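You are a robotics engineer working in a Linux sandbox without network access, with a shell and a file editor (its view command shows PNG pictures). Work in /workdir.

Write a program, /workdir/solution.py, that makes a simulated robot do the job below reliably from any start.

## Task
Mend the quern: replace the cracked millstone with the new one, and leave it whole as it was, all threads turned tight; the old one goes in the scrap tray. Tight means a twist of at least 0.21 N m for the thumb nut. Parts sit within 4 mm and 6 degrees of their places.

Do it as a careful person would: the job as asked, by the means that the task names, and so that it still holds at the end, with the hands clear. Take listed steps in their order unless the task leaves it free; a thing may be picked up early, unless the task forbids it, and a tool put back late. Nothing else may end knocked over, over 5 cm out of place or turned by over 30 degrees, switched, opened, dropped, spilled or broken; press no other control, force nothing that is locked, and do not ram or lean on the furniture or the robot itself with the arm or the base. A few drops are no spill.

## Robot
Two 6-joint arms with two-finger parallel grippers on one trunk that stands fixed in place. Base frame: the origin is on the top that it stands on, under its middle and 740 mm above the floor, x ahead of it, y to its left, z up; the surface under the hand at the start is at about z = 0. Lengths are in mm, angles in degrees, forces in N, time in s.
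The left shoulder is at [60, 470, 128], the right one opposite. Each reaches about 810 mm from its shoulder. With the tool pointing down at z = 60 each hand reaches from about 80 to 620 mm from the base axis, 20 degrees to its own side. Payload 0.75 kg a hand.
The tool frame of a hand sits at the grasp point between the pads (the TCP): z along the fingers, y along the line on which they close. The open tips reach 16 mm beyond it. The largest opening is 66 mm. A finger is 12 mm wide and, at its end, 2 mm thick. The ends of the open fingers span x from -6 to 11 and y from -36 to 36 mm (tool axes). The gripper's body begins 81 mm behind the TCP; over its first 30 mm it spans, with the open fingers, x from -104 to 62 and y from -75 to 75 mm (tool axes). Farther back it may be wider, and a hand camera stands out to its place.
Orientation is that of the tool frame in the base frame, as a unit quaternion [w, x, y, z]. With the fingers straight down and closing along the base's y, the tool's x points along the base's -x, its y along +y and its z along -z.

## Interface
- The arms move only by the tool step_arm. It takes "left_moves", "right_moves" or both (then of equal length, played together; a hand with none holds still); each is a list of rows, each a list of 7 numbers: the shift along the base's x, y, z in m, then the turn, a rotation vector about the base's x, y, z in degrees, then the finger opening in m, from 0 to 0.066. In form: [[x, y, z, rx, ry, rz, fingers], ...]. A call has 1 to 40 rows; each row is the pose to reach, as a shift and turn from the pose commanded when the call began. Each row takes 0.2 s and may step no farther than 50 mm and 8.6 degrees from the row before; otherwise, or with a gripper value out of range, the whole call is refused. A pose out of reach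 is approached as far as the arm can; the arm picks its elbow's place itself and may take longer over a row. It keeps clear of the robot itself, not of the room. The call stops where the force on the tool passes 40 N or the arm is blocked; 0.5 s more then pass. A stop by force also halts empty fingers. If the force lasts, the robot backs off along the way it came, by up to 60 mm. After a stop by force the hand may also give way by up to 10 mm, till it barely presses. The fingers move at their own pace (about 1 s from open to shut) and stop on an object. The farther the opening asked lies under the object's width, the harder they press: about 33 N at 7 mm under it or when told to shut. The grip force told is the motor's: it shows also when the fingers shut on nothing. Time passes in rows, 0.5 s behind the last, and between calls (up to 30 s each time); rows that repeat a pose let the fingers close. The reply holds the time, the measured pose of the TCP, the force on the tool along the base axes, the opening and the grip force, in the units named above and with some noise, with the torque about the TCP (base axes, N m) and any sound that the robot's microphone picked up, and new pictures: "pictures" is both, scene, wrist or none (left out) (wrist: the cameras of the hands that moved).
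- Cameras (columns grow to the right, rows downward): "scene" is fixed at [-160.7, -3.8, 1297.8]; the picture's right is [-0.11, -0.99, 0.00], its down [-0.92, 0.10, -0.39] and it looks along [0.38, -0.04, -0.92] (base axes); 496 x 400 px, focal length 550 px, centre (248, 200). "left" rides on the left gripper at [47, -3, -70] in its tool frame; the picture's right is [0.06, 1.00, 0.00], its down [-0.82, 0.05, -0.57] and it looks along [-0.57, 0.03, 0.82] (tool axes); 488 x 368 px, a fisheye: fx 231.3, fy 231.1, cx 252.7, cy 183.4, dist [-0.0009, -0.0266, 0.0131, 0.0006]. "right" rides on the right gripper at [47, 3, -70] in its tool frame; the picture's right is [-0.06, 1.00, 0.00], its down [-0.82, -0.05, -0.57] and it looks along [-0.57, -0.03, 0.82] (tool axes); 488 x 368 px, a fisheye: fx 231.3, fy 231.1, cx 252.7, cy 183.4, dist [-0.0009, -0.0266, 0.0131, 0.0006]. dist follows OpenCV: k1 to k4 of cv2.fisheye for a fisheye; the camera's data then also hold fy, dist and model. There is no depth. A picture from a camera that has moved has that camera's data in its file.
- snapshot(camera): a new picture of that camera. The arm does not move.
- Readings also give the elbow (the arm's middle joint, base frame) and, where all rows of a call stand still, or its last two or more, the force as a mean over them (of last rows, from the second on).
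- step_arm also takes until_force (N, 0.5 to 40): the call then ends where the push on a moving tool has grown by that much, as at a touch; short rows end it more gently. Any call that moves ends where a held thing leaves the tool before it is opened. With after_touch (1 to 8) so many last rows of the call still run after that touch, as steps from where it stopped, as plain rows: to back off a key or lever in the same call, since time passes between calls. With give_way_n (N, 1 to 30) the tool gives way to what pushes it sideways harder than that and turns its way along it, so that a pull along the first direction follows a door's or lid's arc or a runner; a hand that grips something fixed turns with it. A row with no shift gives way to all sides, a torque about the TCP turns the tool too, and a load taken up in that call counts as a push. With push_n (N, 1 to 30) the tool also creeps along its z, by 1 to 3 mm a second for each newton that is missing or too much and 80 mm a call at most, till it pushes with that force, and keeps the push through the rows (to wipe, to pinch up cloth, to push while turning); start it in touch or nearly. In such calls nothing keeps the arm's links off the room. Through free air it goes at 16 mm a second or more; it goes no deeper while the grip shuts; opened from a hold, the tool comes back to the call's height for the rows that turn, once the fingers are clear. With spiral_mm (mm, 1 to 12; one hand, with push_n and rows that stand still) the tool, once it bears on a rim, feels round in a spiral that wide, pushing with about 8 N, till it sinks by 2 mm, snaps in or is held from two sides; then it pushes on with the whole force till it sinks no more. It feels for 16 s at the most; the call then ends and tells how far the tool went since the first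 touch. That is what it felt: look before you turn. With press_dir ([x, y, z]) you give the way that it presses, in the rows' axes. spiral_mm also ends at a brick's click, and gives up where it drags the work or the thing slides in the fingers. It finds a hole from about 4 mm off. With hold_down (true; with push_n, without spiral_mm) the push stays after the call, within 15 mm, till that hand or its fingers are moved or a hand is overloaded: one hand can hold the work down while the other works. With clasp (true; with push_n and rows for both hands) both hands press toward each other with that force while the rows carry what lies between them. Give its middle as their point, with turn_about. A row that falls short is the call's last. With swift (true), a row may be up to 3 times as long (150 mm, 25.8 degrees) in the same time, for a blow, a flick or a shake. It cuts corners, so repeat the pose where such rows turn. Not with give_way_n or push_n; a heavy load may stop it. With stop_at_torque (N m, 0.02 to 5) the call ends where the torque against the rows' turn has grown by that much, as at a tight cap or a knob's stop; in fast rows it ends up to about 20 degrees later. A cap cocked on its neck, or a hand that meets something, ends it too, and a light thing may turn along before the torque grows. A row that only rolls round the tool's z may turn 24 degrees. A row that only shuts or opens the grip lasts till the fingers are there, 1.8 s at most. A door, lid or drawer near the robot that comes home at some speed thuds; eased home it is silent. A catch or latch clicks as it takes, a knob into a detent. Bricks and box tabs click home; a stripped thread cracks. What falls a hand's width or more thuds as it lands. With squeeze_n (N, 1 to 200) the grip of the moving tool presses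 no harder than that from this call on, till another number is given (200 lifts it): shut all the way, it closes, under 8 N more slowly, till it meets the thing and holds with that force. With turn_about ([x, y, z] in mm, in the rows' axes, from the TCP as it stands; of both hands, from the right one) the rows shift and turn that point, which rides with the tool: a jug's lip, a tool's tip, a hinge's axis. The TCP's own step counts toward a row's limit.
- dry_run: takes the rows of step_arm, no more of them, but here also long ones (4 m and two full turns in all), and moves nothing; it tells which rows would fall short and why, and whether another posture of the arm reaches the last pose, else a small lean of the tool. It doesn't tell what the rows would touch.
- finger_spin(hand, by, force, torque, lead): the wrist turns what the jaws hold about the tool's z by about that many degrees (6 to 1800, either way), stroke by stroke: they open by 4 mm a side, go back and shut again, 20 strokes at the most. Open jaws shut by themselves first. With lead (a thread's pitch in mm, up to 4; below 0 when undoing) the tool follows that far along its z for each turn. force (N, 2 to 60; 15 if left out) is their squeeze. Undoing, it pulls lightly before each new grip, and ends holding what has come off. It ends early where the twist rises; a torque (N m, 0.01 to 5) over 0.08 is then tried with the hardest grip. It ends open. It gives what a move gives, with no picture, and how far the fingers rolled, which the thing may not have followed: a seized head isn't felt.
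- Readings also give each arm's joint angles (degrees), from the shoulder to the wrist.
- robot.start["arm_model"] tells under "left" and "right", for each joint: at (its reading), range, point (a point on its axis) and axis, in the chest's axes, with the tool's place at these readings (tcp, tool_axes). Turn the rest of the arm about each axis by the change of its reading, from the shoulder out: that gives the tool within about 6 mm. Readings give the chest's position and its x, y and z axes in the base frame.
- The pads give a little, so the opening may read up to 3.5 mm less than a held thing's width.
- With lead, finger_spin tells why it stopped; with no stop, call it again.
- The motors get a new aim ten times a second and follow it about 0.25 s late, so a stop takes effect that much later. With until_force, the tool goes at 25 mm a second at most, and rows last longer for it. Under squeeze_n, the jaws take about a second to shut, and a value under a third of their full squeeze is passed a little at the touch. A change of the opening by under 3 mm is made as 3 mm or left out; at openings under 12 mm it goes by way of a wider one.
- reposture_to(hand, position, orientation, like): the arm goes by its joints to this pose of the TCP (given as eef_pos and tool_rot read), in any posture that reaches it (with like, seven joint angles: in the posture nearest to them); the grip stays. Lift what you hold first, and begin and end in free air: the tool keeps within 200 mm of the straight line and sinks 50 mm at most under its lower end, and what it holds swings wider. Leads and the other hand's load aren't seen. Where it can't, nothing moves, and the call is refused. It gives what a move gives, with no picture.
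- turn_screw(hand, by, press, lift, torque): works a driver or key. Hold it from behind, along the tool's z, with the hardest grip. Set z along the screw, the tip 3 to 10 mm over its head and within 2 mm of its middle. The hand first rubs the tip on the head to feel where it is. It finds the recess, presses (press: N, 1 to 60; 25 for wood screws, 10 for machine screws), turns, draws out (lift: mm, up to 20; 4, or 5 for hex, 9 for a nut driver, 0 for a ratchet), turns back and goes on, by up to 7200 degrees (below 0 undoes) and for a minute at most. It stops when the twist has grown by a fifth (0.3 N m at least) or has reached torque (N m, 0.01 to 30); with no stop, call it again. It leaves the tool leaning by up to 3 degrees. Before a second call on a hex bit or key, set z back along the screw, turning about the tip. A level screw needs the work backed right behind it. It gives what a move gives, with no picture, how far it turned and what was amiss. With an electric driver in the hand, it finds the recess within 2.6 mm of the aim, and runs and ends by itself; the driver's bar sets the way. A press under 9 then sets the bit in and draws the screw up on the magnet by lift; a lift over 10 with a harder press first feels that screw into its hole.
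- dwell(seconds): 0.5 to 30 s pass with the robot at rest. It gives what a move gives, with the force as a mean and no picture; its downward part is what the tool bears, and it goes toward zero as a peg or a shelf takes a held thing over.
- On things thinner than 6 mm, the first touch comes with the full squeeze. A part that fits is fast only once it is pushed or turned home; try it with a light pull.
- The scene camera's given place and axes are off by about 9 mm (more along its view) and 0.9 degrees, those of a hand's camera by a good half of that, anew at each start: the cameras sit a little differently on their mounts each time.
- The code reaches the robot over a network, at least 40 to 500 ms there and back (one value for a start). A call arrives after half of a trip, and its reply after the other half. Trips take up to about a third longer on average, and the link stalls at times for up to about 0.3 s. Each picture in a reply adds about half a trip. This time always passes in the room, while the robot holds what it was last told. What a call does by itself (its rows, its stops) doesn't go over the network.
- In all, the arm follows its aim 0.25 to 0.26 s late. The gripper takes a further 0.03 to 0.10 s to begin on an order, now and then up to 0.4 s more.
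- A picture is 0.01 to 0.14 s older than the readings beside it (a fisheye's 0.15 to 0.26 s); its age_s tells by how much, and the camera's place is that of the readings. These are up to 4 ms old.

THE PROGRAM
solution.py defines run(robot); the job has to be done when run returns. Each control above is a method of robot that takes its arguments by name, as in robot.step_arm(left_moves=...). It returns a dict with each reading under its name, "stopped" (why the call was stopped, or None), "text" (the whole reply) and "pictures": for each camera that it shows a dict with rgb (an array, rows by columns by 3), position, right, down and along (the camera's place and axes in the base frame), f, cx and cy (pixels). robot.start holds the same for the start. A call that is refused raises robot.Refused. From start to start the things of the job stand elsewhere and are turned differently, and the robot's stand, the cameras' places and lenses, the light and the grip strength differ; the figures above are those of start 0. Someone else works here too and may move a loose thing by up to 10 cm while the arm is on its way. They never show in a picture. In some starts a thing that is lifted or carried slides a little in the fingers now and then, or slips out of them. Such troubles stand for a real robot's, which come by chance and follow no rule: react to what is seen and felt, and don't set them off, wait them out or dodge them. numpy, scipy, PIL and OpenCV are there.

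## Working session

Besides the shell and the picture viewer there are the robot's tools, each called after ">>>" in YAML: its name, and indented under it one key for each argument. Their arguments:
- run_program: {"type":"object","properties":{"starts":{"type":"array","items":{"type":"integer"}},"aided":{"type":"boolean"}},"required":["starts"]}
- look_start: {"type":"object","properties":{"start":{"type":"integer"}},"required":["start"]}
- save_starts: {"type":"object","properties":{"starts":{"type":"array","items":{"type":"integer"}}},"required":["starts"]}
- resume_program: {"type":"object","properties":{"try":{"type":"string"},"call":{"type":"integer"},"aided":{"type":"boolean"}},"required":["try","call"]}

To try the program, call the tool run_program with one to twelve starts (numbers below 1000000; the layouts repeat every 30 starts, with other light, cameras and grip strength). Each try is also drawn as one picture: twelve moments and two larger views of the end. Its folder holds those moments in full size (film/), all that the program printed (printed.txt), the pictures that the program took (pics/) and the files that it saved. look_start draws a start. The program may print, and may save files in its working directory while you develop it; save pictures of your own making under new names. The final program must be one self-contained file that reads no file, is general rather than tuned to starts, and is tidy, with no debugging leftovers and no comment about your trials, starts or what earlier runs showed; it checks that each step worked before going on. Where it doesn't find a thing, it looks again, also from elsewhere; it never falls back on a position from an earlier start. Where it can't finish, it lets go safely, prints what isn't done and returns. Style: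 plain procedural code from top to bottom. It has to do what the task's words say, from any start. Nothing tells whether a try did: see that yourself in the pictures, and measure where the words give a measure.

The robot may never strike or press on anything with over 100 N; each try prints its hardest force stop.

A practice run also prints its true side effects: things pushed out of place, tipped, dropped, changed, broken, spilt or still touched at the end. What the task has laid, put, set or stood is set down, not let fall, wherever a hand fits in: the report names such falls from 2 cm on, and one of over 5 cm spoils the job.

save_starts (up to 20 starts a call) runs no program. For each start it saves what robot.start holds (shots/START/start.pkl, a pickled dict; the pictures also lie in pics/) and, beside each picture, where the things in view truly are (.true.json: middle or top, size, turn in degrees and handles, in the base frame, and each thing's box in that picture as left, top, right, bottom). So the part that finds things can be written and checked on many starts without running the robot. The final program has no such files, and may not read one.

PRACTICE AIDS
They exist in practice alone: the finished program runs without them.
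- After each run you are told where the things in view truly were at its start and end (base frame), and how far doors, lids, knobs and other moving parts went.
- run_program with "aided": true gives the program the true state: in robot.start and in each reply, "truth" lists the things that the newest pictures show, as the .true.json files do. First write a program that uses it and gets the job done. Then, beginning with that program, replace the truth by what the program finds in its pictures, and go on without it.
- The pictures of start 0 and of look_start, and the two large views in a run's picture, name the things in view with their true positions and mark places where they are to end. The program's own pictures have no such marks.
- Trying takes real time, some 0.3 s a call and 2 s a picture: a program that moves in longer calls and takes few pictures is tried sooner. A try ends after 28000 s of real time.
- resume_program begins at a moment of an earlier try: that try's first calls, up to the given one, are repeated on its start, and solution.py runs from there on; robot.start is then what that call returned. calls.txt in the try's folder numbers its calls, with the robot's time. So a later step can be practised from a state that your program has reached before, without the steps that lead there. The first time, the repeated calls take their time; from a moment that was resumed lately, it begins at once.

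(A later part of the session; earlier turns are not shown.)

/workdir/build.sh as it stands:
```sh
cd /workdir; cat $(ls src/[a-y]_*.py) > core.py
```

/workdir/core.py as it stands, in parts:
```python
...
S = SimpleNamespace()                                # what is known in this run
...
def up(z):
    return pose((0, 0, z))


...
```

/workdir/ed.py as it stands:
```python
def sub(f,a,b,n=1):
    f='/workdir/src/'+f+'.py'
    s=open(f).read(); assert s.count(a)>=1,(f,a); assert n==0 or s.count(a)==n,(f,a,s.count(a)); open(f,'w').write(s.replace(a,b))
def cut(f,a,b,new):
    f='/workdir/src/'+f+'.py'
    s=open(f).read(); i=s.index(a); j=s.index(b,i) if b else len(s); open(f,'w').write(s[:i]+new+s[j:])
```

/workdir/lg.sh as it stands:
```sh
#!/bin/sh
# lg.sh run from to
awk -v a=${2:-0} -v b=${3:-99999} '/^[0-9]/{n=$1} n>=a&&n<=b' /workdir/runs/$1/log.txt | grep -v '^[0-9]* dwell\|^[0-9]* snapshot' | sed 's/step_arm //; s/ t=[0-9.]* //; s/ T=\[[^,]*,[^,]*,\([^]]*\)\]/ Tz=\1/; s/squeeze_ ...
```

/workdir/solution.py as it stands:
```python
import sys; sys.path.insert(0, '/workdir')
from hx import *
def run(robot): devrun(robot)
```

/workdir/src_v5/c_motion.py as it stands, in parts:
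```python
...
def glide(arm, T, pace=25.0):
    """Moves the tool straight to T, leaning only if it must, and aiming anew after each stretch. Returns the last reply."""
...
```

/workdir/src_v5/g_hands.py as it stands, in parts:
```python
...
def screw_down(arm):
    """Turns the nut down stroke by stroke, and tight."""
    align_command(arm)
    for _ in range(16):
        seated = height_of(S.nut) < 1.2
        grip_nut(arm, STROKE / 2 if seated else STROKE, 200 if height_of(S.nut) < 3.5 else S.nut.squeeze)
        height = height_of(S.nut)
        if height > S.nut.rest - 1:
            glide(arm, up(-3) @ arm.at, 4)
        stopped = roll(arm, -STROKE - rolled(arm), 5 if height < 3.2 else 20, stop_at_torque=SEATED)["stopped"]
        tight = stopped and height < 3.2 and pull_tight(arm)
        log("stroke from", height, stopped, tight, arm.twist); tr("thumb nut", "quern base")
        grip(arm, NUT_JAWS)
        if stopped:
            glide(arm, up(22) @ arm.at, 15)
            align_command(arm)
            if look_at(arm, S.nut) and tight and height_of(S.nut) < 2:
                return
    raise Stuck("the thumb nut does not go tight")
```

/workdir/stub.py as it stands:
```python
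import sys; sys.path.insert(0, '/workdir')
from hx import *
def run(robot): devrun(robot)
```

```bash
cd /workdir && for r in 091_start107 091_start101 090_start100 090_start98; do echo $r; grep -B2 -A1 -m1 'stop_at_torque' runs/$r/log.txt | sed 's/step_arm //; s/ t=[0-9.]* //' | cut -c1-170; done; for r in 090_start100 090_start98 091_start101 091_start105; do echo $r; n=$(grep 'CHECKPOINT 5' runs/$r/printed.txt | cut -d' ' -f3); sh lg.sh $r $n 999 | grep -A12 '^ stroke from' | grep -A0 'quern seen' | grep -v '^--' | cut -c18-52 | uniq | tr '\n' '|'; echo; done
```

```text
091_start107
461squeeze_n=20 l rows=2 at=[335.2  15.7 150.9] tilt=[-0.2 -0.1] j7=160.0 F=[-1.7, 3.3, 0.9] T=[-0.03, -0.06, 0.02] w=29.3/18.3
462 l rows=2 at=[335.2  15.7 150.9] tilt=[-0.2 -0.1] j7=160.0 F=[-1.6, 4.0, 0.3] T=[-0.01, -0.09, 0.0] w=29.3/18.3
463stop_at_torque=0.15 l rows=9 at=[335.6  15.  150.2] tilt=[-0.7 -0.3] j7=0.5 F=[1.0, -2.9, 3.0] T=[0.05, 0.18, 0.02] w=29.3/18.8
464stop_at_torque=0.15 l rows=9 at=[334.8  15.7 149.7] tilt=[-0.5 -0. ] j7=-159.4 F=[1.2, -0.5, -0.7] T=[-0.05, 0.14, 0.03] w=29.3/18.0
091_start101
430squeeze_n=20 r rows=2 at=[284.7 -24.3 152.5] tilt=[-0.3  0.3] j7=-160.0 F=[-1.9, -6.2, -0.1] T=[0.14, -0.01, 0.04] w=28.7/17.0
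431 r rows=2 at=[284.9 -24.2 152.4] tilt=[-0.1  0.3] j7=-159.7 F=[-2.2, -2.1, 6.8] T=[-0.18, 0.11, -0.03] w=28.5/16.9
432stop_at_torque=0.15 r rows=8 at=[285.  -24.  151.5] tilt=[-0.1  0. ] j7=-0.1 F=[-1.6, -3.7, 3.8] T=[-0.08, 0.03, 0.01] w=28.5/17.3
433stop_at_torque=0.15 r rows=8 at=[285.  -24.2 151.1] tilt=[-0.2  0.1] j7=159.7 F=[-1.1, -1.5, 3.5] T=[0.04, -0.04, 0.02] w=28.5/17.0
090_start100
438squeeze_n=20 l rows=2 at=[288.   78.1 151.9] tilt=[-0.3 -0.2] j7=159.5 F=[-0.3, 0.9, 5.3] T=[0.0, 0.04, 0.01] w=28.8/18.0
439 l rows=2 at=[288.3  78.  151.3] tilt=[-0.7 -0.3] j7=159.3 F=[-0.4, 0.6, 10.0] T=[0.07, 0.03, 0.06] w=28.8/18.0
440stop_at_torque=0.15 l rows=8 at=[288.4  76.9 150.5] tilt=[-0.9 -0.3] j7=-0.1 F=[1.6, -2.0, 7.1] T=[0.05, 0.11, 0.07] w=28.8/17.7
441stop_at_torque=0.15 l rows=8 at=[288.   77.5 149.4] tilt=[-0.6 -0.1] j7=-159.6 F=[-0.1, 1.2, 5.5] T=[-0.08, 0.02, 0.0] w=28.5/17.0
090_start98
442squeeze_n=20 l rows=2 at=[356.9  46.5 152.9] tilt=[ 0.1 -0.2] j7=160.2 F=[0.0, 0.4, -0.5] T=[-0.1, -0.07, -0.04] w=28.9/18.5
443 l rows=2 at=[357.1  46.2 152.7] tilt=[-0.  -0.3] j7=160.2 F=[3.5, -4.3, 0.4] T=[0.11, 0.03, -0.03] w=28.9/19.3
444stop_at_torque=0.15 l rows=9 at=[357.6  45.7 152.1] tilt=[-0.3 -0.4] j7=0.2 F=[4.6, -6.3, 1.3] T=[0.03, 0.05, 0.01] w=28.9/18.8
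445stop_at_torque=0.15 l rows=9 at=[357.3  46.  151.6] tilt=[-0.3 -0.4] j7=-159.8 F=[4.4, -6.2, -0.6] T=[0.07, 0.01, 0.02] w=28.9/18.0
090_start100
[288.2 77.1 10.7] yaw -107.1 tilt 0|[288.3 76.7 10.6] yaw -107.2 tilt 0|[285.5 79. 10.5] yaw -110.2 tilt 0.|[284.9 78.7 10.6] yaw -110.4 tilt 0|[285.5 78.5 10.6] yaw -110.5 tilt 0|[285.2 78.2 10.5] yaw -110.5 tilt 0|[283.1 79.1 10.9] yaw -111.8 tilt 0|
090_start98
[357.1 46.6 10.8] yaw -84.5 tilt 0.|[357. 46.6 10.8] yaw -84.5 tilt 0.0|[357.1 46.8 10.9] yaw -84.6 tilt 0.|[357. 46.5 10.7] yaw -84.6 tilt 0.0|[356.8 47.1 10.8] yaw -84.6 tilt 0.|[357. 47. 10.7] yaw -84.8 tilt 0.0|[356.8 46.9 10.8] yaw -84.6 tilt 0.|[353.7 49.2 10.9] yaw -86.3 tilt 0.|
091_start101
[285.1 -24.8 10.7] yaw -84.1 tilt 0|[285.9 -26.4 10.9] yaw -85.0 tilt 0|[285.7 -26.1 10.7] yaw -85.0 tilt 0|[285.5 -26.6 10.6] yaw -84.9 tilt 0|[285.8 -26.7 10.7] yaw -85.0 tilt 0|[286.5 -28.4 10.6] yaw -86.0 tilt 0|[285.7 -29.6 10.8] yaw -85.6 tilt 0|
091_start105
[300.5 5.4 10.6] yaw -101.3 tilt 0.|[300.9 5.4 10.6] yaw -101.2 tilt 0.|[300.5 5.6 10.6] yaw -101.3 tilt 0.|[300.5 5.5 10.7] yaw -101.2 tilt 0.|[300.6 5.6 10.5] yaw -101.2 tilt 0.|[300.5 5.7 10.9] yaw -101.2 tilt 0.|[300.4 5.4 10.5] yaw -101.2 tilt 0.|[300.7 5.5 10.9] yaw -101.3 tilt 0.|[298. 7.7 10.9] yaw -102.2 tilt 0.0|
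```

```bash
cd /workdir && export OMP_NUM_THREADS=1 && python3 - <<'E'
from ed import *
sub('g_hands','''        if height > S.nut.rest - 1:
            glide(arm, up(-3) @ arm.at, 4)
''','''        glide(arm, up(-3) @ arm.at, 4)
''')
sub('g_hands','''    """Turns the nut down stroke by stroke, and tight."""''','''    """Turns the nut down stroke by stroke, and tight, pressing lightly so that the thread does not lift the quern."""''')
E
sh build.sh; cp stub.py solution.py
```

```text
(no output)
```

>>> run_program:
  starts: [107,100,102,124,109]
  aided: false

```text
start 107: the program ran to its end; ended at 974 s after 554 calls; force stops 0; side effects: none; picture: runs/092_start107/film.png
truly, at the start (base frame, mm): quern base middle [336.0, 3.0, 75.0], turned -108.0 degrees; millstone middle [147.0, 252.0, 40.0], turned 46.0 degrees; quern crank middle [338.0, 10.0, 140.0], turned -108.0 degrees; thumb nut middle [339.0, 12.0, 130.0], turned -108.0 degrees; cracked millstone middle [339.0, 12.0, 94.0], turned -108.0 degrees; scrap top [251.0, -199.0, 15.0], turned -87.0 degrees; scrap tray middle [251.0, -199.0, 22.0], turned -87.0 degrees; quern board middle [310.0, -2.0, 6.0], turned -87.0 degrees; quern leaflet middle [659.0, -31.0, 133.0], turned -95.0 degrees
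truly, at the end (base frame, mm): quern base middle [328.0, 5.0, 75.0], turned -111.0 degrees; millstone middle [331.0, 15.0, 94.0], turned -112.0 degrees; quern crank middle [330.0, 13.0, 139.0], turned -112.0 degrees; thumb nut middle [332.0, 14.0, 130.0], turned 100.0 degrees; cracked millstone middle [246.0, -204.0, 44.0], turned 49.0 degrees; scrap top [251.0, -199.0, 15.0], turned -87.0 degrees; scrap tray middle [251.0, -199.0, 22.0], turned -87.0 degrees
CHECKPOINT 0 74
CHECKPOINT 1 200
CHECKPOINT 2 238
CHECKPOINT 3 290
CHECKPOINT 4 343
CHECKPOINT 5 393
CHECKPOINT 6 548
mended
calls 554 real 1488 cpu 48

start 100: the program ran to its end; ended at 1036 s after 552 calls; force stops 0; side effects: none; picture: runs/092_start100/film.png
truly, at the start (base frame, mm): quern base middle [293.0, 71.0, 75.0], turned -107.0 degrees; millstone middle [275.0, 271.0, 40.0], turned 146.0 degrees; quern crank middle [295.0, 78.0, 140.0], turned -107.0 degrees; thumb nut middle [295.0, 80.0, 130.0], turned -107.0 degrees; cracked millstone middle [295.0, 80.0, 94.0], turned -107.0 degrees; scrap top [263.0, -139.0, 15.0], turned -79.0 degrees; scrap tray middle [263.0, -139.0, 22.0], turned -79.0 degrees; quern board middle [294.0, 64.0, 6.0], turned -79.0 degrees; quern leaflet middle [636.0, 36.0, 133.0], turned -84.0 degrees
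truly, at the end (base frame, mm): quern base middle [292.0, 70.0, 75.0], turned -107.0 degrees; millstone middle [294.0, 80.0, 94.0], turned -107.0 degrees; quern crank middle [293.0, 78.0, 139.0], turned -107.0 degrees; thumb nut middle [295.0, 80.0, 130.0], turned 135.0 degrees; cracked millstone middle [262.0, -143.0, 44.0], turned -111.0 degrees; scrap top [263.0, -138.0, 15.0], turned -79.0 degrees; scrap tray middle [263.0, -138.0, 22.0], turned -79.0 degrees
CHECKPOINT 0 74
CHECKPOINT 1 198
CHECKPOINT 2 236
CHECKPOINT 3 287
CHECKPOINT 4 338
CHECKPOINT 5 394
CHECKPOINT 6 547
mended
calls 552 real 1669 cpu 55

start 102: the program ran to its end; ended at 916 s after 630 calls; force stops 0; side effects: none; picture: runs/092_start102/film.png
truly, at the start (base frame, mm): quern base middle [289.0, -25.0, 75.0], turned -72.0 degrees; millstone middle [228.0, 187.0, 40.0], turned -53.0 degrees; quern crank middle [287.0, -18.0, 140.0], turned -72.0 degrees; thumb nut middle [286.0, -16.0, 130.0], turned -72.0 degrees; cracked millstone middle [286.0, -16.0, 94.0], turned -72.0 degrees; scrap top [267.0, -230.0, 15.0], turned -88.0 degrees; scrap tray middle [267.0, -230.0, 22.0], turned -88.0 degrees; quern board middle [330.0, -34.0, 6.0], turned -88.0 degrees; quern leaflet middle [636.0, -16.0, 133.0], turned -93.0 degrees
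truly, at the end (base frame, mm): quern base middle [289.0, -26.0, 75.0], turned -72.0 degrees; millstone middle [285.0, -16.0, 94.0], turned -72.0 degrees; quern crank middle [287.0, -19.0, 139.0], turned -71.0 degrees; thumb nut middle [286.0, -17.0, 130.0], turned -169.0 degrees; cracked millstone middle [272.0, -232.0, 44.0], turned -87.0 degrees; scrap top [266.0, -231.0, 15.0], turned -88.0 degrees; scrap tray middle [266.0, -231.0, 22.0], turned -88.0 degrees
CHECKPOINT 0 70
The thumb nut slipped out of the fingers; looking for it.
CHECKPOINT fall178 178
CHECKPOINT 1 220
The crank slipped out of the fingers; looking for it.
CHECKPOINT fall242 242
CHECKPOINT 2 328
CHECKPOINT 3 380
CHECKPOINT 4 438
CHECKPOINT 5 494
CHECKPOINT 6 625
mended
calls 630 real 1546 cpu 59

start 124: the program crashed; ended at 918 s after 417 calls; force stops 2, the hardest at 54 N; side effects: none; picture: runs/092_start124/film.png
truly, at the start (base frame, mm): quern base middle [360.0, 40.0, 75.0], turned -85.0 degrees; millstone middle [164.0, 147.0, 39.0], turned -139.0 degrees; quern crank middle [360.0, 47.0, 140.0], turned -85.0 degrees; thumb nut middle [359.0, 49.0, 130.0], turned -85.0 degrees; cracked millstone middle [359.0, 49.0, 94.0], turned -85.0 degrees; scrap top [265.0, -178.0, 15.0], turned -89.0 degrees; scrap tray middle [265.0, -178.0, 22.0], turned -89.0 degrees; quern board middle [331.0, 16.0, 6.0], turned -89.0 degrees; quern leaflet middle [654.0, 7.0, 133.0], turned -86.0 degrees
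truly, at the end (base frame, mm): quern base middle [360.0, 40.0, 75.0], turned -84.0 degrees; millstone middle [164.0, 147.0, 38.0], turned -139.0 degrees; quern crank middle [217.0, 240.0, 15.0], turned -154.0 degrees; thumb nut middle [421.0, 215.0, 18.0], turned -154.0 degrees; cracked millstone middle [359.0, 50.0, 94.0], turned -84.0 degrees; scrap top [265.0, -178.0, 15.0], turned -89.0 degrees; quern board middle [330.0, 16.0, 6.0], turned -89.0 degrees; scrap tray middle [265.0, -178.0, 22.0], turned -89.0 degrees
CHECKPOINT 0 76
CHECKPOINT 1 195
The crank slipped out of the fingers; looking for it.
CHECKPOINT fall219 219
The crank slipped out of the fingers; looking for it.
CHECKPOINT fall348 348
calls 417 real 1645 cpu 336
Traceback (most recent call last):
  File "solution.py", line 3, in run
    def run(robot): devrun(robot)
                    ~~~~~~^^^^^^^
  File "/workdir/hx.py", line 88, in devrun
    action(); tr(*ALL); save(str(k + 1))
    ~~~~~~^^
  File "/workdir/core.py", line 1727, in take_off_crank
    park(nearest_arm(S.base), S.crank, S.crank_place)
    ~~~~^^^^^^^^^^^^^^^^^^^^^^^^^^^^^^^^^^^^^^^^^^^^^
  File "/workdir/core.py", line 1694, in park
    shift(arm, part, goal, deliver)
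    ~~~~~^^^^^^^^^^^^^^^^^^^^^^^^^^
  File "/workdir/core.py", line 1659, in shift
    if not pick(arm, part, place):
           ~~~~^^^^^^^^^^^^^^^^^^
  File "/workdir/core.py", line 1295, in pick
    raise Stuck(f"the {part.name} could not be gripped")
core.Stuck: the crank could not be gripped

start 109: the program crashed; ended at 910 s after 482 calls; force stops 0; side effects: none; picture: runs/092_start109/film.png
truly, at the start (base frame, mm): quern base middle [340.0, -37.0, 75.0], turned -71.0 degrees; millstone middle [290.0, 180.0, 40.0], turned -75.0 degrees; quern crank middle [338.0, -30.0, 140.0], turned -71.0 degrees; thumb nut middle [337.0, -28.0, 130.0], turned -71.0 degrees; cracked millstone middle [337.0, -28.0, 94.0], turned -71.0 degrees; scrap top [265.0, -263.0, 15.0], turned -84.0 degrees; quern board middle [314.0, -63.0, 6.0], turned -84.0 degrees; scrap tray middle [265.0, -263.0, 22.0], turned -84.0 degrees; quern leaflet middle [630.0, 67.0, 133.0], turned -94.0 degrees
truly, at the end (base frame, mm): quern base middle [338.0, -39.0, 75.0], turned -71.0 degrees; millstone middle [334.0, -30.0, 94.0], turned -71.0 degrees; quern crank middle [448.0, 10.0, 26.0], turned 109.0 degrees; thumb nut middle [223.0, -151.0, 18.0], turned -136.0 degrees; cracked millstone middle [266.0, -261.0, 44.0], turned -85.0 degrees; scrap top [266.0, -263.0, 15.0], turned -84.0 degrees; quern board middle [314.0, -63.0, 6.0], turned -84.0 degrees; quern leaflet middle [630.0, 67.0, 133.0], turned -94.0 degrees; scrap tray middle [266.0, -263.0, 22.0], turned -84.0 degrees
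CHECKPOINT 0 72
CHECKPOINT 1 186
CHECKPOINT 2 228
CHECKPOINT 3 274
CHECKPOINT 4 335
The crank slipped out of the fingers; looking for it.
CHECKPOINT fall360 360
CHECKPOINT fall477 477
calls 482 real 1475 cpu 152
Traceback (most recent call last):
  File "solution.py", line 3, in run
    def run(robot): devrun(robot)
                    ~~~~~~^^^^^^^
  File "/workdir/hx.py", line 88, in devrun
    action(); tr(*ALL); save(str(k + 1))
    ~~~~~~^^
  File "/workdir/core.py", line 1740, in fit_crank
    shift(nearest_arm(S.base), S.crank, lambda: seat_of(S.crank), mount)
    ~~~~~^^^^^^^^^^^^^^^^^^^^^^^^^^^^^^^^^^^^^^^^^^^^^^^^^^^^^^^^^^^^^^^
  File "/workdir/core.py", line 1661, in shift
    set_right(part)
    ~~~~~~~~~^^^^^^
  File "/workdir/core.py", line 1620, in set_right
    raise Stuck(f"the {part.name} cannot be taken from where it lies")
core.Stuck: the crank cannot be taken from where it lies
```

```bash
cd /workdir && export OMP_NUM_THREADS=1 && python3 sm.py 092; for r in $(ls runs | grep ^092); do echo $r; n=$(grep 'CHECKPOINT 5' runs/$r/printed.txt | cut -d' ' -f3); sh lg.sh $r $n 999 | grep -A12 '^ stroke from' | grep -A0 'quern seen' | grep -v '^--' | cut -c18-47 | uniq | tr '\n' '|'; echo; done
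```

```text
== 092_start100
 ck 74 198 236 287 338 394 547 t 1036.2 fmax (21, 229)
  334 on0F 0.3 | 390 on0T -2.0 | 436 on0T 9.1 | 542 tight 0.38 | 547 mended | 552 calls 552 real 1669 cpu 55
== 092_start102
 ck 70 178 220 242 328 380 438 494 625 t 916.1 fmax (13, 408)
  178 STOPPED stopped in row 5 (right hand): the held thing left the tool; the commanded pose is | 178  # heard: thud | 242 STOPPED stopped in row 5 (right hand): the held thing left the tool; the commanded pose is | 242  # heard: thud | 434 on0F -0.4 | 490 on0T -1.3 | 529 on0T 9.0 | 620 tight 0.41 | 625 mended | 630 calls 630 real 1546 cpu 59
  P: The thumb nut slipped out of the fingers; looking for it. / The crank slipped out of the fingers; looking for it.
== 092_start107
 ck 74 200 238 290 343 393 548 t 973.9 fmax (15, 193)
  339 on0F -0.6 | 389 on0T -0.8 | 440 on0T 8.4 | 543 tight 0.39 | 548 mended | 554 calls 554 real 1488 cpu 48
== 092_start109
 ck 72 186 228 274 335 360 477 t 908.9 fmax (13, 179)
 low 395:crank:0.46
  326 on0F 5.7 | 331 on1F 0.1 | 360 STOPPED stopped in row 8 (right hand): the held thing left the tool; the commanded pose is | 477 STOPPED stopped in row 15 (right hand): the held thing left the tool; the commanded pose i | 482 calls 482 real 1475 cpu 152
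  P: ~~~~~~~~~^^^^^^ / File "/workdir/core.py", line 1620, in set_right / raise Stuck(f"the {part.name} cannot be taken from where it lies") / core.Stuck: the crank cannot be taken from where it lies
== 092_start124
 ck 76 195 219 348 t 917.9 fmax (30, 274)
 low 252:crank:0.48 366:crank:0.37 369:crank:0.40 382:crank:0.48 385:crank:0.38 388:crank:0.39 401:crank:0.48 404:crank:0.32 407:crank:0.44
  219 STOPPED stopped in row 6 (left hand): the held thing left the tool; the commanded pose is  | 325 STOPPED stopped in row 4 (left hand): the force on the tool passed its limit at 54 N (the  | 326 STOPPED stopped in row 2 (left hand): the force on the tool passed its limit at 46 N (the  | 334  # left hand out of reach, approached as far as the arm can: row 4 (row 4: the arm would meet the robot's body | 335  # left hand out of reach, approached as far as the arm can: row 1 (row 1: the arm would meet the robot's body | 336  # left hand out of reach, approached as far as the arm can: row 1 (row 1: the arm would meet the robot's body | 337  # left hand out of reach, approached as far as the arm can: row 1 (row 1: the arm would meet the robot's body | 338  # left hand out of reach, approached as far as the arm can: row 1 (row 1: the arm would meet the robot's body | 339  # left hand out of reach, approached as far as the arm can: row 1 (row 1: the arm would meet the robot's body | 340  # left hand out of reach, approached as far as the arm can: row 1 (row 1: the arm would meet the robot's body | 341  # left hand out of reach, approached as far as the arm can: row 1 (row 1: the arm would meet the robot's body | 342  # left hand out of reach, approached as far as the arm can: row 1 (row 1: the arm would meet the robot's body | 343  # left hand out of reach, approached as far as the arm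 can: row 1 (row 1: the arm would meet the robot's body | 344  # left hand out of reach, approached as far as the arm can: row 1 (row 1: the arm would meet the robot's body | 345  # left hand out of reach, approached as far as the arm can: row 1 (row 1: the arm would meet the robot's body | 349  # left hand out of reach, approached as far as the arm can: row 1 (row 1: the arm can't take that pose from t | 417 calls 417 real 1645 cpu 336
  P: ~~~~^^^^^^^^^^^^^^^^^^ / File "/workdir/core.py", line 1295, in pick / raise Stuck(f"the {part.name} could not be gripped") / core.Stuck: the crank could not be gripped
092_start100
[288.9 77.2 10.5] yaw -106.9 t|[288.7 77.1 10.5] yaw -107.0 t|[289. 77.4 10.5] yaw -106.9 ti|[288.9 77.2 10.7] yaw -107.0 t|[288.7 76.8 10.7] yaw -106.9 t|[288.5 77. 10.7] yaw -107.0 ti|[289.1 76.9 10.8] yaw -106.9 t|[289.3 77.1 10.8] yaw -107.0 t|
092_start102
[288.7 -18.9 10.3] yaw -72.1 t|[288.6 -19.1 10.4] yaw -72.1 t|[288.8 -19. 10.4] yaw -72.2 ti|[288.9 -18.8 10.4] yaw -72.1 t|[288.9 -18.9 10.6] yaw -72.1 t|[288.7 -18.8 10.4] yaw -72.1 t|[288.8 -18.7 10.4] yaw -72.1 t|[289. -19.3 10.4] yaw -72.1 ti|
092_start107
[334.4 13.9 10.6] yaw -109.7 t|[334.2 14.3 10.5] yaw -109.8 t|[334.4 13.9 10.7] yaw -109.8 t|[334.5 14.2 10.4] yaw -109.8 t|[334.3 13.7 10.6] yaw -109.8 t|[334.4 14.1 10.7] yaw -109.8 t|[334.2 13.9 10.8] yaw -109.8 t|[332.2 15.9 10.9] yaw -110.5 t|
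092_start109

092_start124
```

```bash
cd /workdir; ls; wc -l src/*.py; cat src/a_head.py src/b_pose.py
```

```text
__pycache__
an1.py
an2.py
body.py
build.sh
cal.py
cmdq.py
cock.py
col.py
core.py
dev.py
dims.py
drift.py
drop.py
e1.py
e2.py
e3.py
e4.py
e5.py
e6.py
ed.py
errmodel.py
far.py
final.py
fitall.py
geo.py
hx.py
lg.sh
model.pkl
mont.py
o1.txt
o2.txt
o3.txt
p1.py
pics
queue.txt
redo.py
rows.py
runs
sc.py
sc2.py
shots
sm.py
solution.py
src
src_v1
src_v2
src_v3
src_v4
src_v5
start0
stub.py
t1.py
t10.py
t11.py
t12.py
t13.py
t14.py
t15.py
t16.py
t17.py
t18.py
t19.py
t2.py
t20.py
t3.py
t4.py
t5.py
t6.py
t7.py
t8.py
t9.py
t_tilt.py
v
vis.py
vw.py
   70 src/a_head.py
  156 src/b_pose.py
  193 src/c_motion.py
  265 src/d_vision.py
  117 src/e_calib.py
  256 src/f_parts.py
  498 src/g_hands.py
  235 src/h_job.py
 1790 total
"""Mend the quern: nut and crank off, cracked stone to the tray, new stone on, crank and nut back.

Each arm first calibrates itself on pictures of the quern. Parts are found by fitting their
outlines to the pictures. Lengths are in mm, angles in degrees, poses are 4 x 4 matrices.
"""
from contextlib import suppress
from itertools import product
from types import SimpleNamespace

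import cv2
import numpy as np

HANDS = ("left", "right")
OPEN, JAWS, NUT_JAWS = 66.0, 52.0, 44.0      # finger openings: widest, round a part, round the mounted nut
STROKE = 160.0                 # the wrist rolls this far to either side
SEATED, TIGHT = 0.15, 0.36     # N m: the twist that ends a stroke, and the one that the nut is given
TIP = 16.0                     # the fingers reach this far beyond the TCP
BOARD_Z = 11.0
SLIDE = 28                     # pixels that an outline is slid in a search
DOWN = np.diag([-1.0, 1.0, -1.0, 1.0])

# Solids in a part's own frame, whose origin is the middle of its underside:
# ("box", x0, x1, y0, y1, z0, z1), ("rod", x, y, radius, z0, z1) and ("tube" or "lip", inner, outer, z0, z1).
# A "spot" (given like a rod) is a round hole in a face, a "slot" (given like a box) a square one.
BASE = [("box", -78, 78, -78, 78, 0, 26.1), ("tube", 59, 63.3, 26.1, 47), ("lip", 56.1, 64.9, 45, 53.7),
        ("rod", 0, 0, 45.9, 26.1, 54), ("rod", 0, 0, 5, 54, 125.5)]
STONE = [("rod", 0, 0, 45, 0, 23), ("rod", 0, 0, 13, 23, 48.8), ("box", -8, 8, -8, 8, 48.8, 56.8),
         ("spot", 17.3, 10, 3.5, 23.2, 23.2), ("spot", -17.3, 10, 3.5, 23.2, 23.2), ("spot", 0, -20, 3.5, 23.2, 23.2),
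         ("spot", 0, 0, 5.6, -0.2, -0.2)]
CRANK = [("box", -14.8, 14.8, -14.8, 14.8, 0, 9.1), ("slot", -8.2, 8.2, -8.2, 8.2, 9.1, 9.1),
         ("box", -63, 84.6, -7.8, 7.8, 0, 8), ("rod", -63.3, 0, 18.5, 0, 14.3), ("rod", 75.3, 0, 9.7, 24, 44.1)]
NUT = [("rod", 0, 0, 14.9, 2.5, 12.4), ("spot", 0, 0, 5.2, 12.6, 12.6)]
TRAY = [("box", -67.5, 67.5, -67.5, 67.5, 0, 22)]
STONE_SEAT, CRANK_SEAT, NUT_SEAT, SPINDLE_TOP = 54.0, 103.2, 112.2, 127.0     # heights over the base's underside
LEDGES = (26.0, 54.0, 77.0, 111.0)           # likewise: where a fallen part may come to lie on the quern

# A finger, as x, y (outward from its pad) and z in the tool frame: its end and the corners of its hull.
FINGER_END = [(8, 0, 16), (-2, 0, 16)]
FINGER_HULL = [(9, 0, 16), (-2.5, 0, 16), (9, 2, 16), (-16, 0, -70), (22, 0, -70), (22, 45, -55), (22, 34, -36)]

# Points on the open hand that have to stay clear of things: on its fingers, and on its body and camera.
FINGER_EDGES = np.vstack([(np.linspace(end, root, 14) + [0, JAWS / 2, 0]) * [1, side, 1] for side in (-1, 1)
                          for end, root in [((-6, 3, 16), (-14, 34, -36)), ((11, 3, 16), (22, 34, -36)),
                                            ((-6, 0, 16), (-16, 0, -70)), ((11, 0, 16), (22, 0, -70))]])
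HAND_HULL = ([(x, y, -81) for x in np.linspace(-104, 62, 12) for y in np.linspace(-75, 75, 11)]
             + [(x, y, -55) for x in (35, 70) for y in (-20, 20)]
             + [(x, side * (y + JAWS / 2), z) for x, y, z in FINGER_HULL[3:] for side in (-1, 1)])

INWARD = 77.0                  # the first joint turns this far before the arm meets the trunk
SLACK = np.array([0.25, 1.6, 0.3, 0.1, 0.1, 0.4])    # friction band of each joint
LEAD = 4.2                     # a command that leads the shoulder by more lifts no harder
BURDEN = 415.0                 # the longest lever at which the shoulder lifts a stone with ease
SAG = np.array([0.0, 0.1, -0.45, 0.0, 0.0, 0.0])     # bend of each joint at 300 mm of lever

# Calibration views: lean, roll, swing round the quern and distance.
VIEWPOINTS = [(0, 0, 0, 170), (0, 80, 0, 0), (0, 160, 0, 0), (32, 150, 0, 0), (30, 50, 35, 0), (38, 0, 0, 170),
              (30, -50, -35, 0), (0, -150, 0, 0), (0, -70, 0, 0), (10, 0, 0, 0)]
LOOKOUTS = [(250, 330), (170, 250), (330, 170), (220, 110)]     # where a hand looks for a lost part: x and y to its side

S = SimpleNamespace()                                # what is known in this run


class Stuck(Exception):
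    """A step that could not be done."""


class Slipped(Exception):
    """The held part has left the fingers."""


# ---------------------------------------------------------------- poses and kinematics

def pose(shift=(0, 0, 0), turn=(0, 0, 0)):
    T = np.eye(4)
    T[:3, :3] = cv2.Rodrigues(np.radians(np.array(turn, float)))[0]
    T[:3, 3] = shift
    return T


def step(v):
    return pose(v[:3], v[3:])


def up(z):
    return pose((0, 0, z))


def spin(angle):
    return pose(turn=(0, 0, angle))


def inv(T):
    return np.linalg.inv(T)


def put(T, points):
    return np.asarray(points, float) @ T[:3, :3].T + T[:3, 3]


def rotvec(R):
    v = np.array([R[2, 1] - R[1, 2], R[0, 2] - R[2, 0], R[1, 0] - R[0, 1]]) / 2
    sine, cosine = np.linalg.norm(v), (R[0, 0] + R[1, 1] + R[2, 2] - 1) / 2
    if cosine < -0.9:
        return np.degrees(cv2.Rodrigues(R[:3, :3].copy())[0].ravel())
    return np.degrees(v * (np.arctan2(sine, cosine) / sine if sine > 1e-9 else 1.0))


def gap(A, B):
    """Shift and turn, in the outer frame, that take pose B to pose A."""
    return np.r_[A[:3, 3] - B[:3, 3], rotvec(A[:3, :3] @ B[:3, :3].T)]


def moved(T, v):
    M = pose(turn=v[3:]) @ T
    M[:3, 3] = T[:3, 3] + v[:3]
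    return M


def wrap(angle, period=360.0):
    return (angle + period / 2) % period - period / 2


def yaw_of(T):
    return np.degrees(np.arctan2(T[1, 0], T[0, 0]))


def tilt_of(T):
    return np.degrees(np.arccos(np.clip(T[2, 2], -1, 1)))


def apart(A, B):
    return np.hypot(*(A[:2, 3] - B[:2, 3]))


def forward(arm, q):
    """Tool pose and Jacobian (per degree) at the joint angles q."""
    T, axes, points = np.eye(4), [], []
    for axis, point, angle in zip(arm.axes, arm.points, q - arm.zero):
        axes.append(T[:3, :3] @ axis)
        points.append(put(T, point))
        joint = pose(turn=axis * angle)
        joint[:3, 3] = point - joint[:3, :3] @ point
        T = T @ joint
    T = T @ arm.tool
    return T, np.c_[np.radians(np.cross(axes, T[:3, 3] - np.array(points))), axes].T


def inverse(arm, T, q):
    """Joint angles near q for the tool pose T, or None."""
    for _ in range(40):
        now, J = forward(arm, q)
        change = np.linalg.solve(J.T @ J + 1e-4 * np.eye(6), J.T @ gap(T, now))
        q = q + change * min(1.0, 25.0 / (abs(change).max() + 1e-9))
        if abs(change).max() < 1e-3:
            return q if np.linalg.norm(gap(T, now)) < 0.1 else None
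    return None


def bend(arm, q):
    return SAG * forward(arm, q)[1][2] / np.radians(300.0)


def lever(arm, q):
    """How far from the shoulder the weight of the loaded arm acts."""
    return abs(np.degrees(forward(arm, q)[1][2] @ [0, 1, -0.36, 0, -0.27, 0]))


def true_pose(arm, q):
    return forward(arm, q + arm.offsets + bend(arm, q))[0]


def joints_for(arm, T, spare=3.0):
    """Joint readings at which the tool truly is at T, or None if a joint has not so many degrees to spare."""
    side = np.sign(arm.points[0][1])
    q = np.array([-side * heading(arm, T), 10.0, 90.0, 0.0, 70.0, 0.0])
    q = inverse(arm, T, q)
    if q is None:
        return None
    q = wrap(q - arm.offsets - bend(arm, q))
    margin = np.maximum([0, 5, 13, 0, 0, 0], spare)
    return q if ((q > arm.limits[:, 0] + margin) & (q < arm.limits[:, 1] - margin)).all() else None


def heading(arm, T):
    d = T[:2, 3] - arm.points[0][:2]
    return np.degrees(np.arctan2(d[1], d[0]))


def stretch(arm, T):
    return apart(T, pose(arm.points[0]))


def aim(arm, point, lean=0.0, roll=0.0):
    """Tool pose at a point: fingers down, leaning away from the shoulder, camera on the shoulder's side."""
    at = pose(point)
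    return at @ spin(heading(arm, at)) @ pose(turn=(0, -lean, 0)) @ spin(roll) @ DOWN


def make_arm(hand, start):
    model, used = start["arm_model"][hand], [0, 1, 3, 4, 5, 6]
    chest = np.array(start["chest position"])
    tool = pose(np.array(model["tcp"]) + chest, rotvec(np.array(model["tool_axes"]).T))
    axes = np.array(model["axis"])[used]
    arm = SimpleNamespace(name=hand, tool=tool, axes=axes / np.linalg.norm(axes, axis=1, keepdims=True),
                          points=np.array(model["point"])[used] + chest, zero=np.array(model["at"])[used],
                          limits=np.array(model["range"])[used], offsets=np.zeros(6), slack=SLACK / 2,
                          fingers=OPEN, load=None, held=None)
    arm.limits[0, 1] = INWARD
    read_arm(arm, start)
    arm.command = arm.q
    arm.mount = inv(arm.read) @ camera_pose(start["pictures"][hand])
    return arm


def read_arm(arm, reply):
    w, *v = np.array(reply[arm.name + "_tool_rot"], float)
    size = np.linalg.norm(v)
    arm.read = pose(reply[arm.name + "_eef_pos"], np.array(v) / size * 2 * np.degrees(np.arctan2(size, w)))
    rough = np.delete(reply[arm.name + "_joint angles"], 2)
    fine = inverse(arm, arm.read, rough)
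    arm.q = rough if fine is None else fine
    arm.at = true_pose(arm, arm.q)
    arm.width = reply[arm.name + "_grip_width"]
    arm.force, arm.twist = reply[arm.name + "_wrist_force"], reply[arm.name + "_torque"][2]
```

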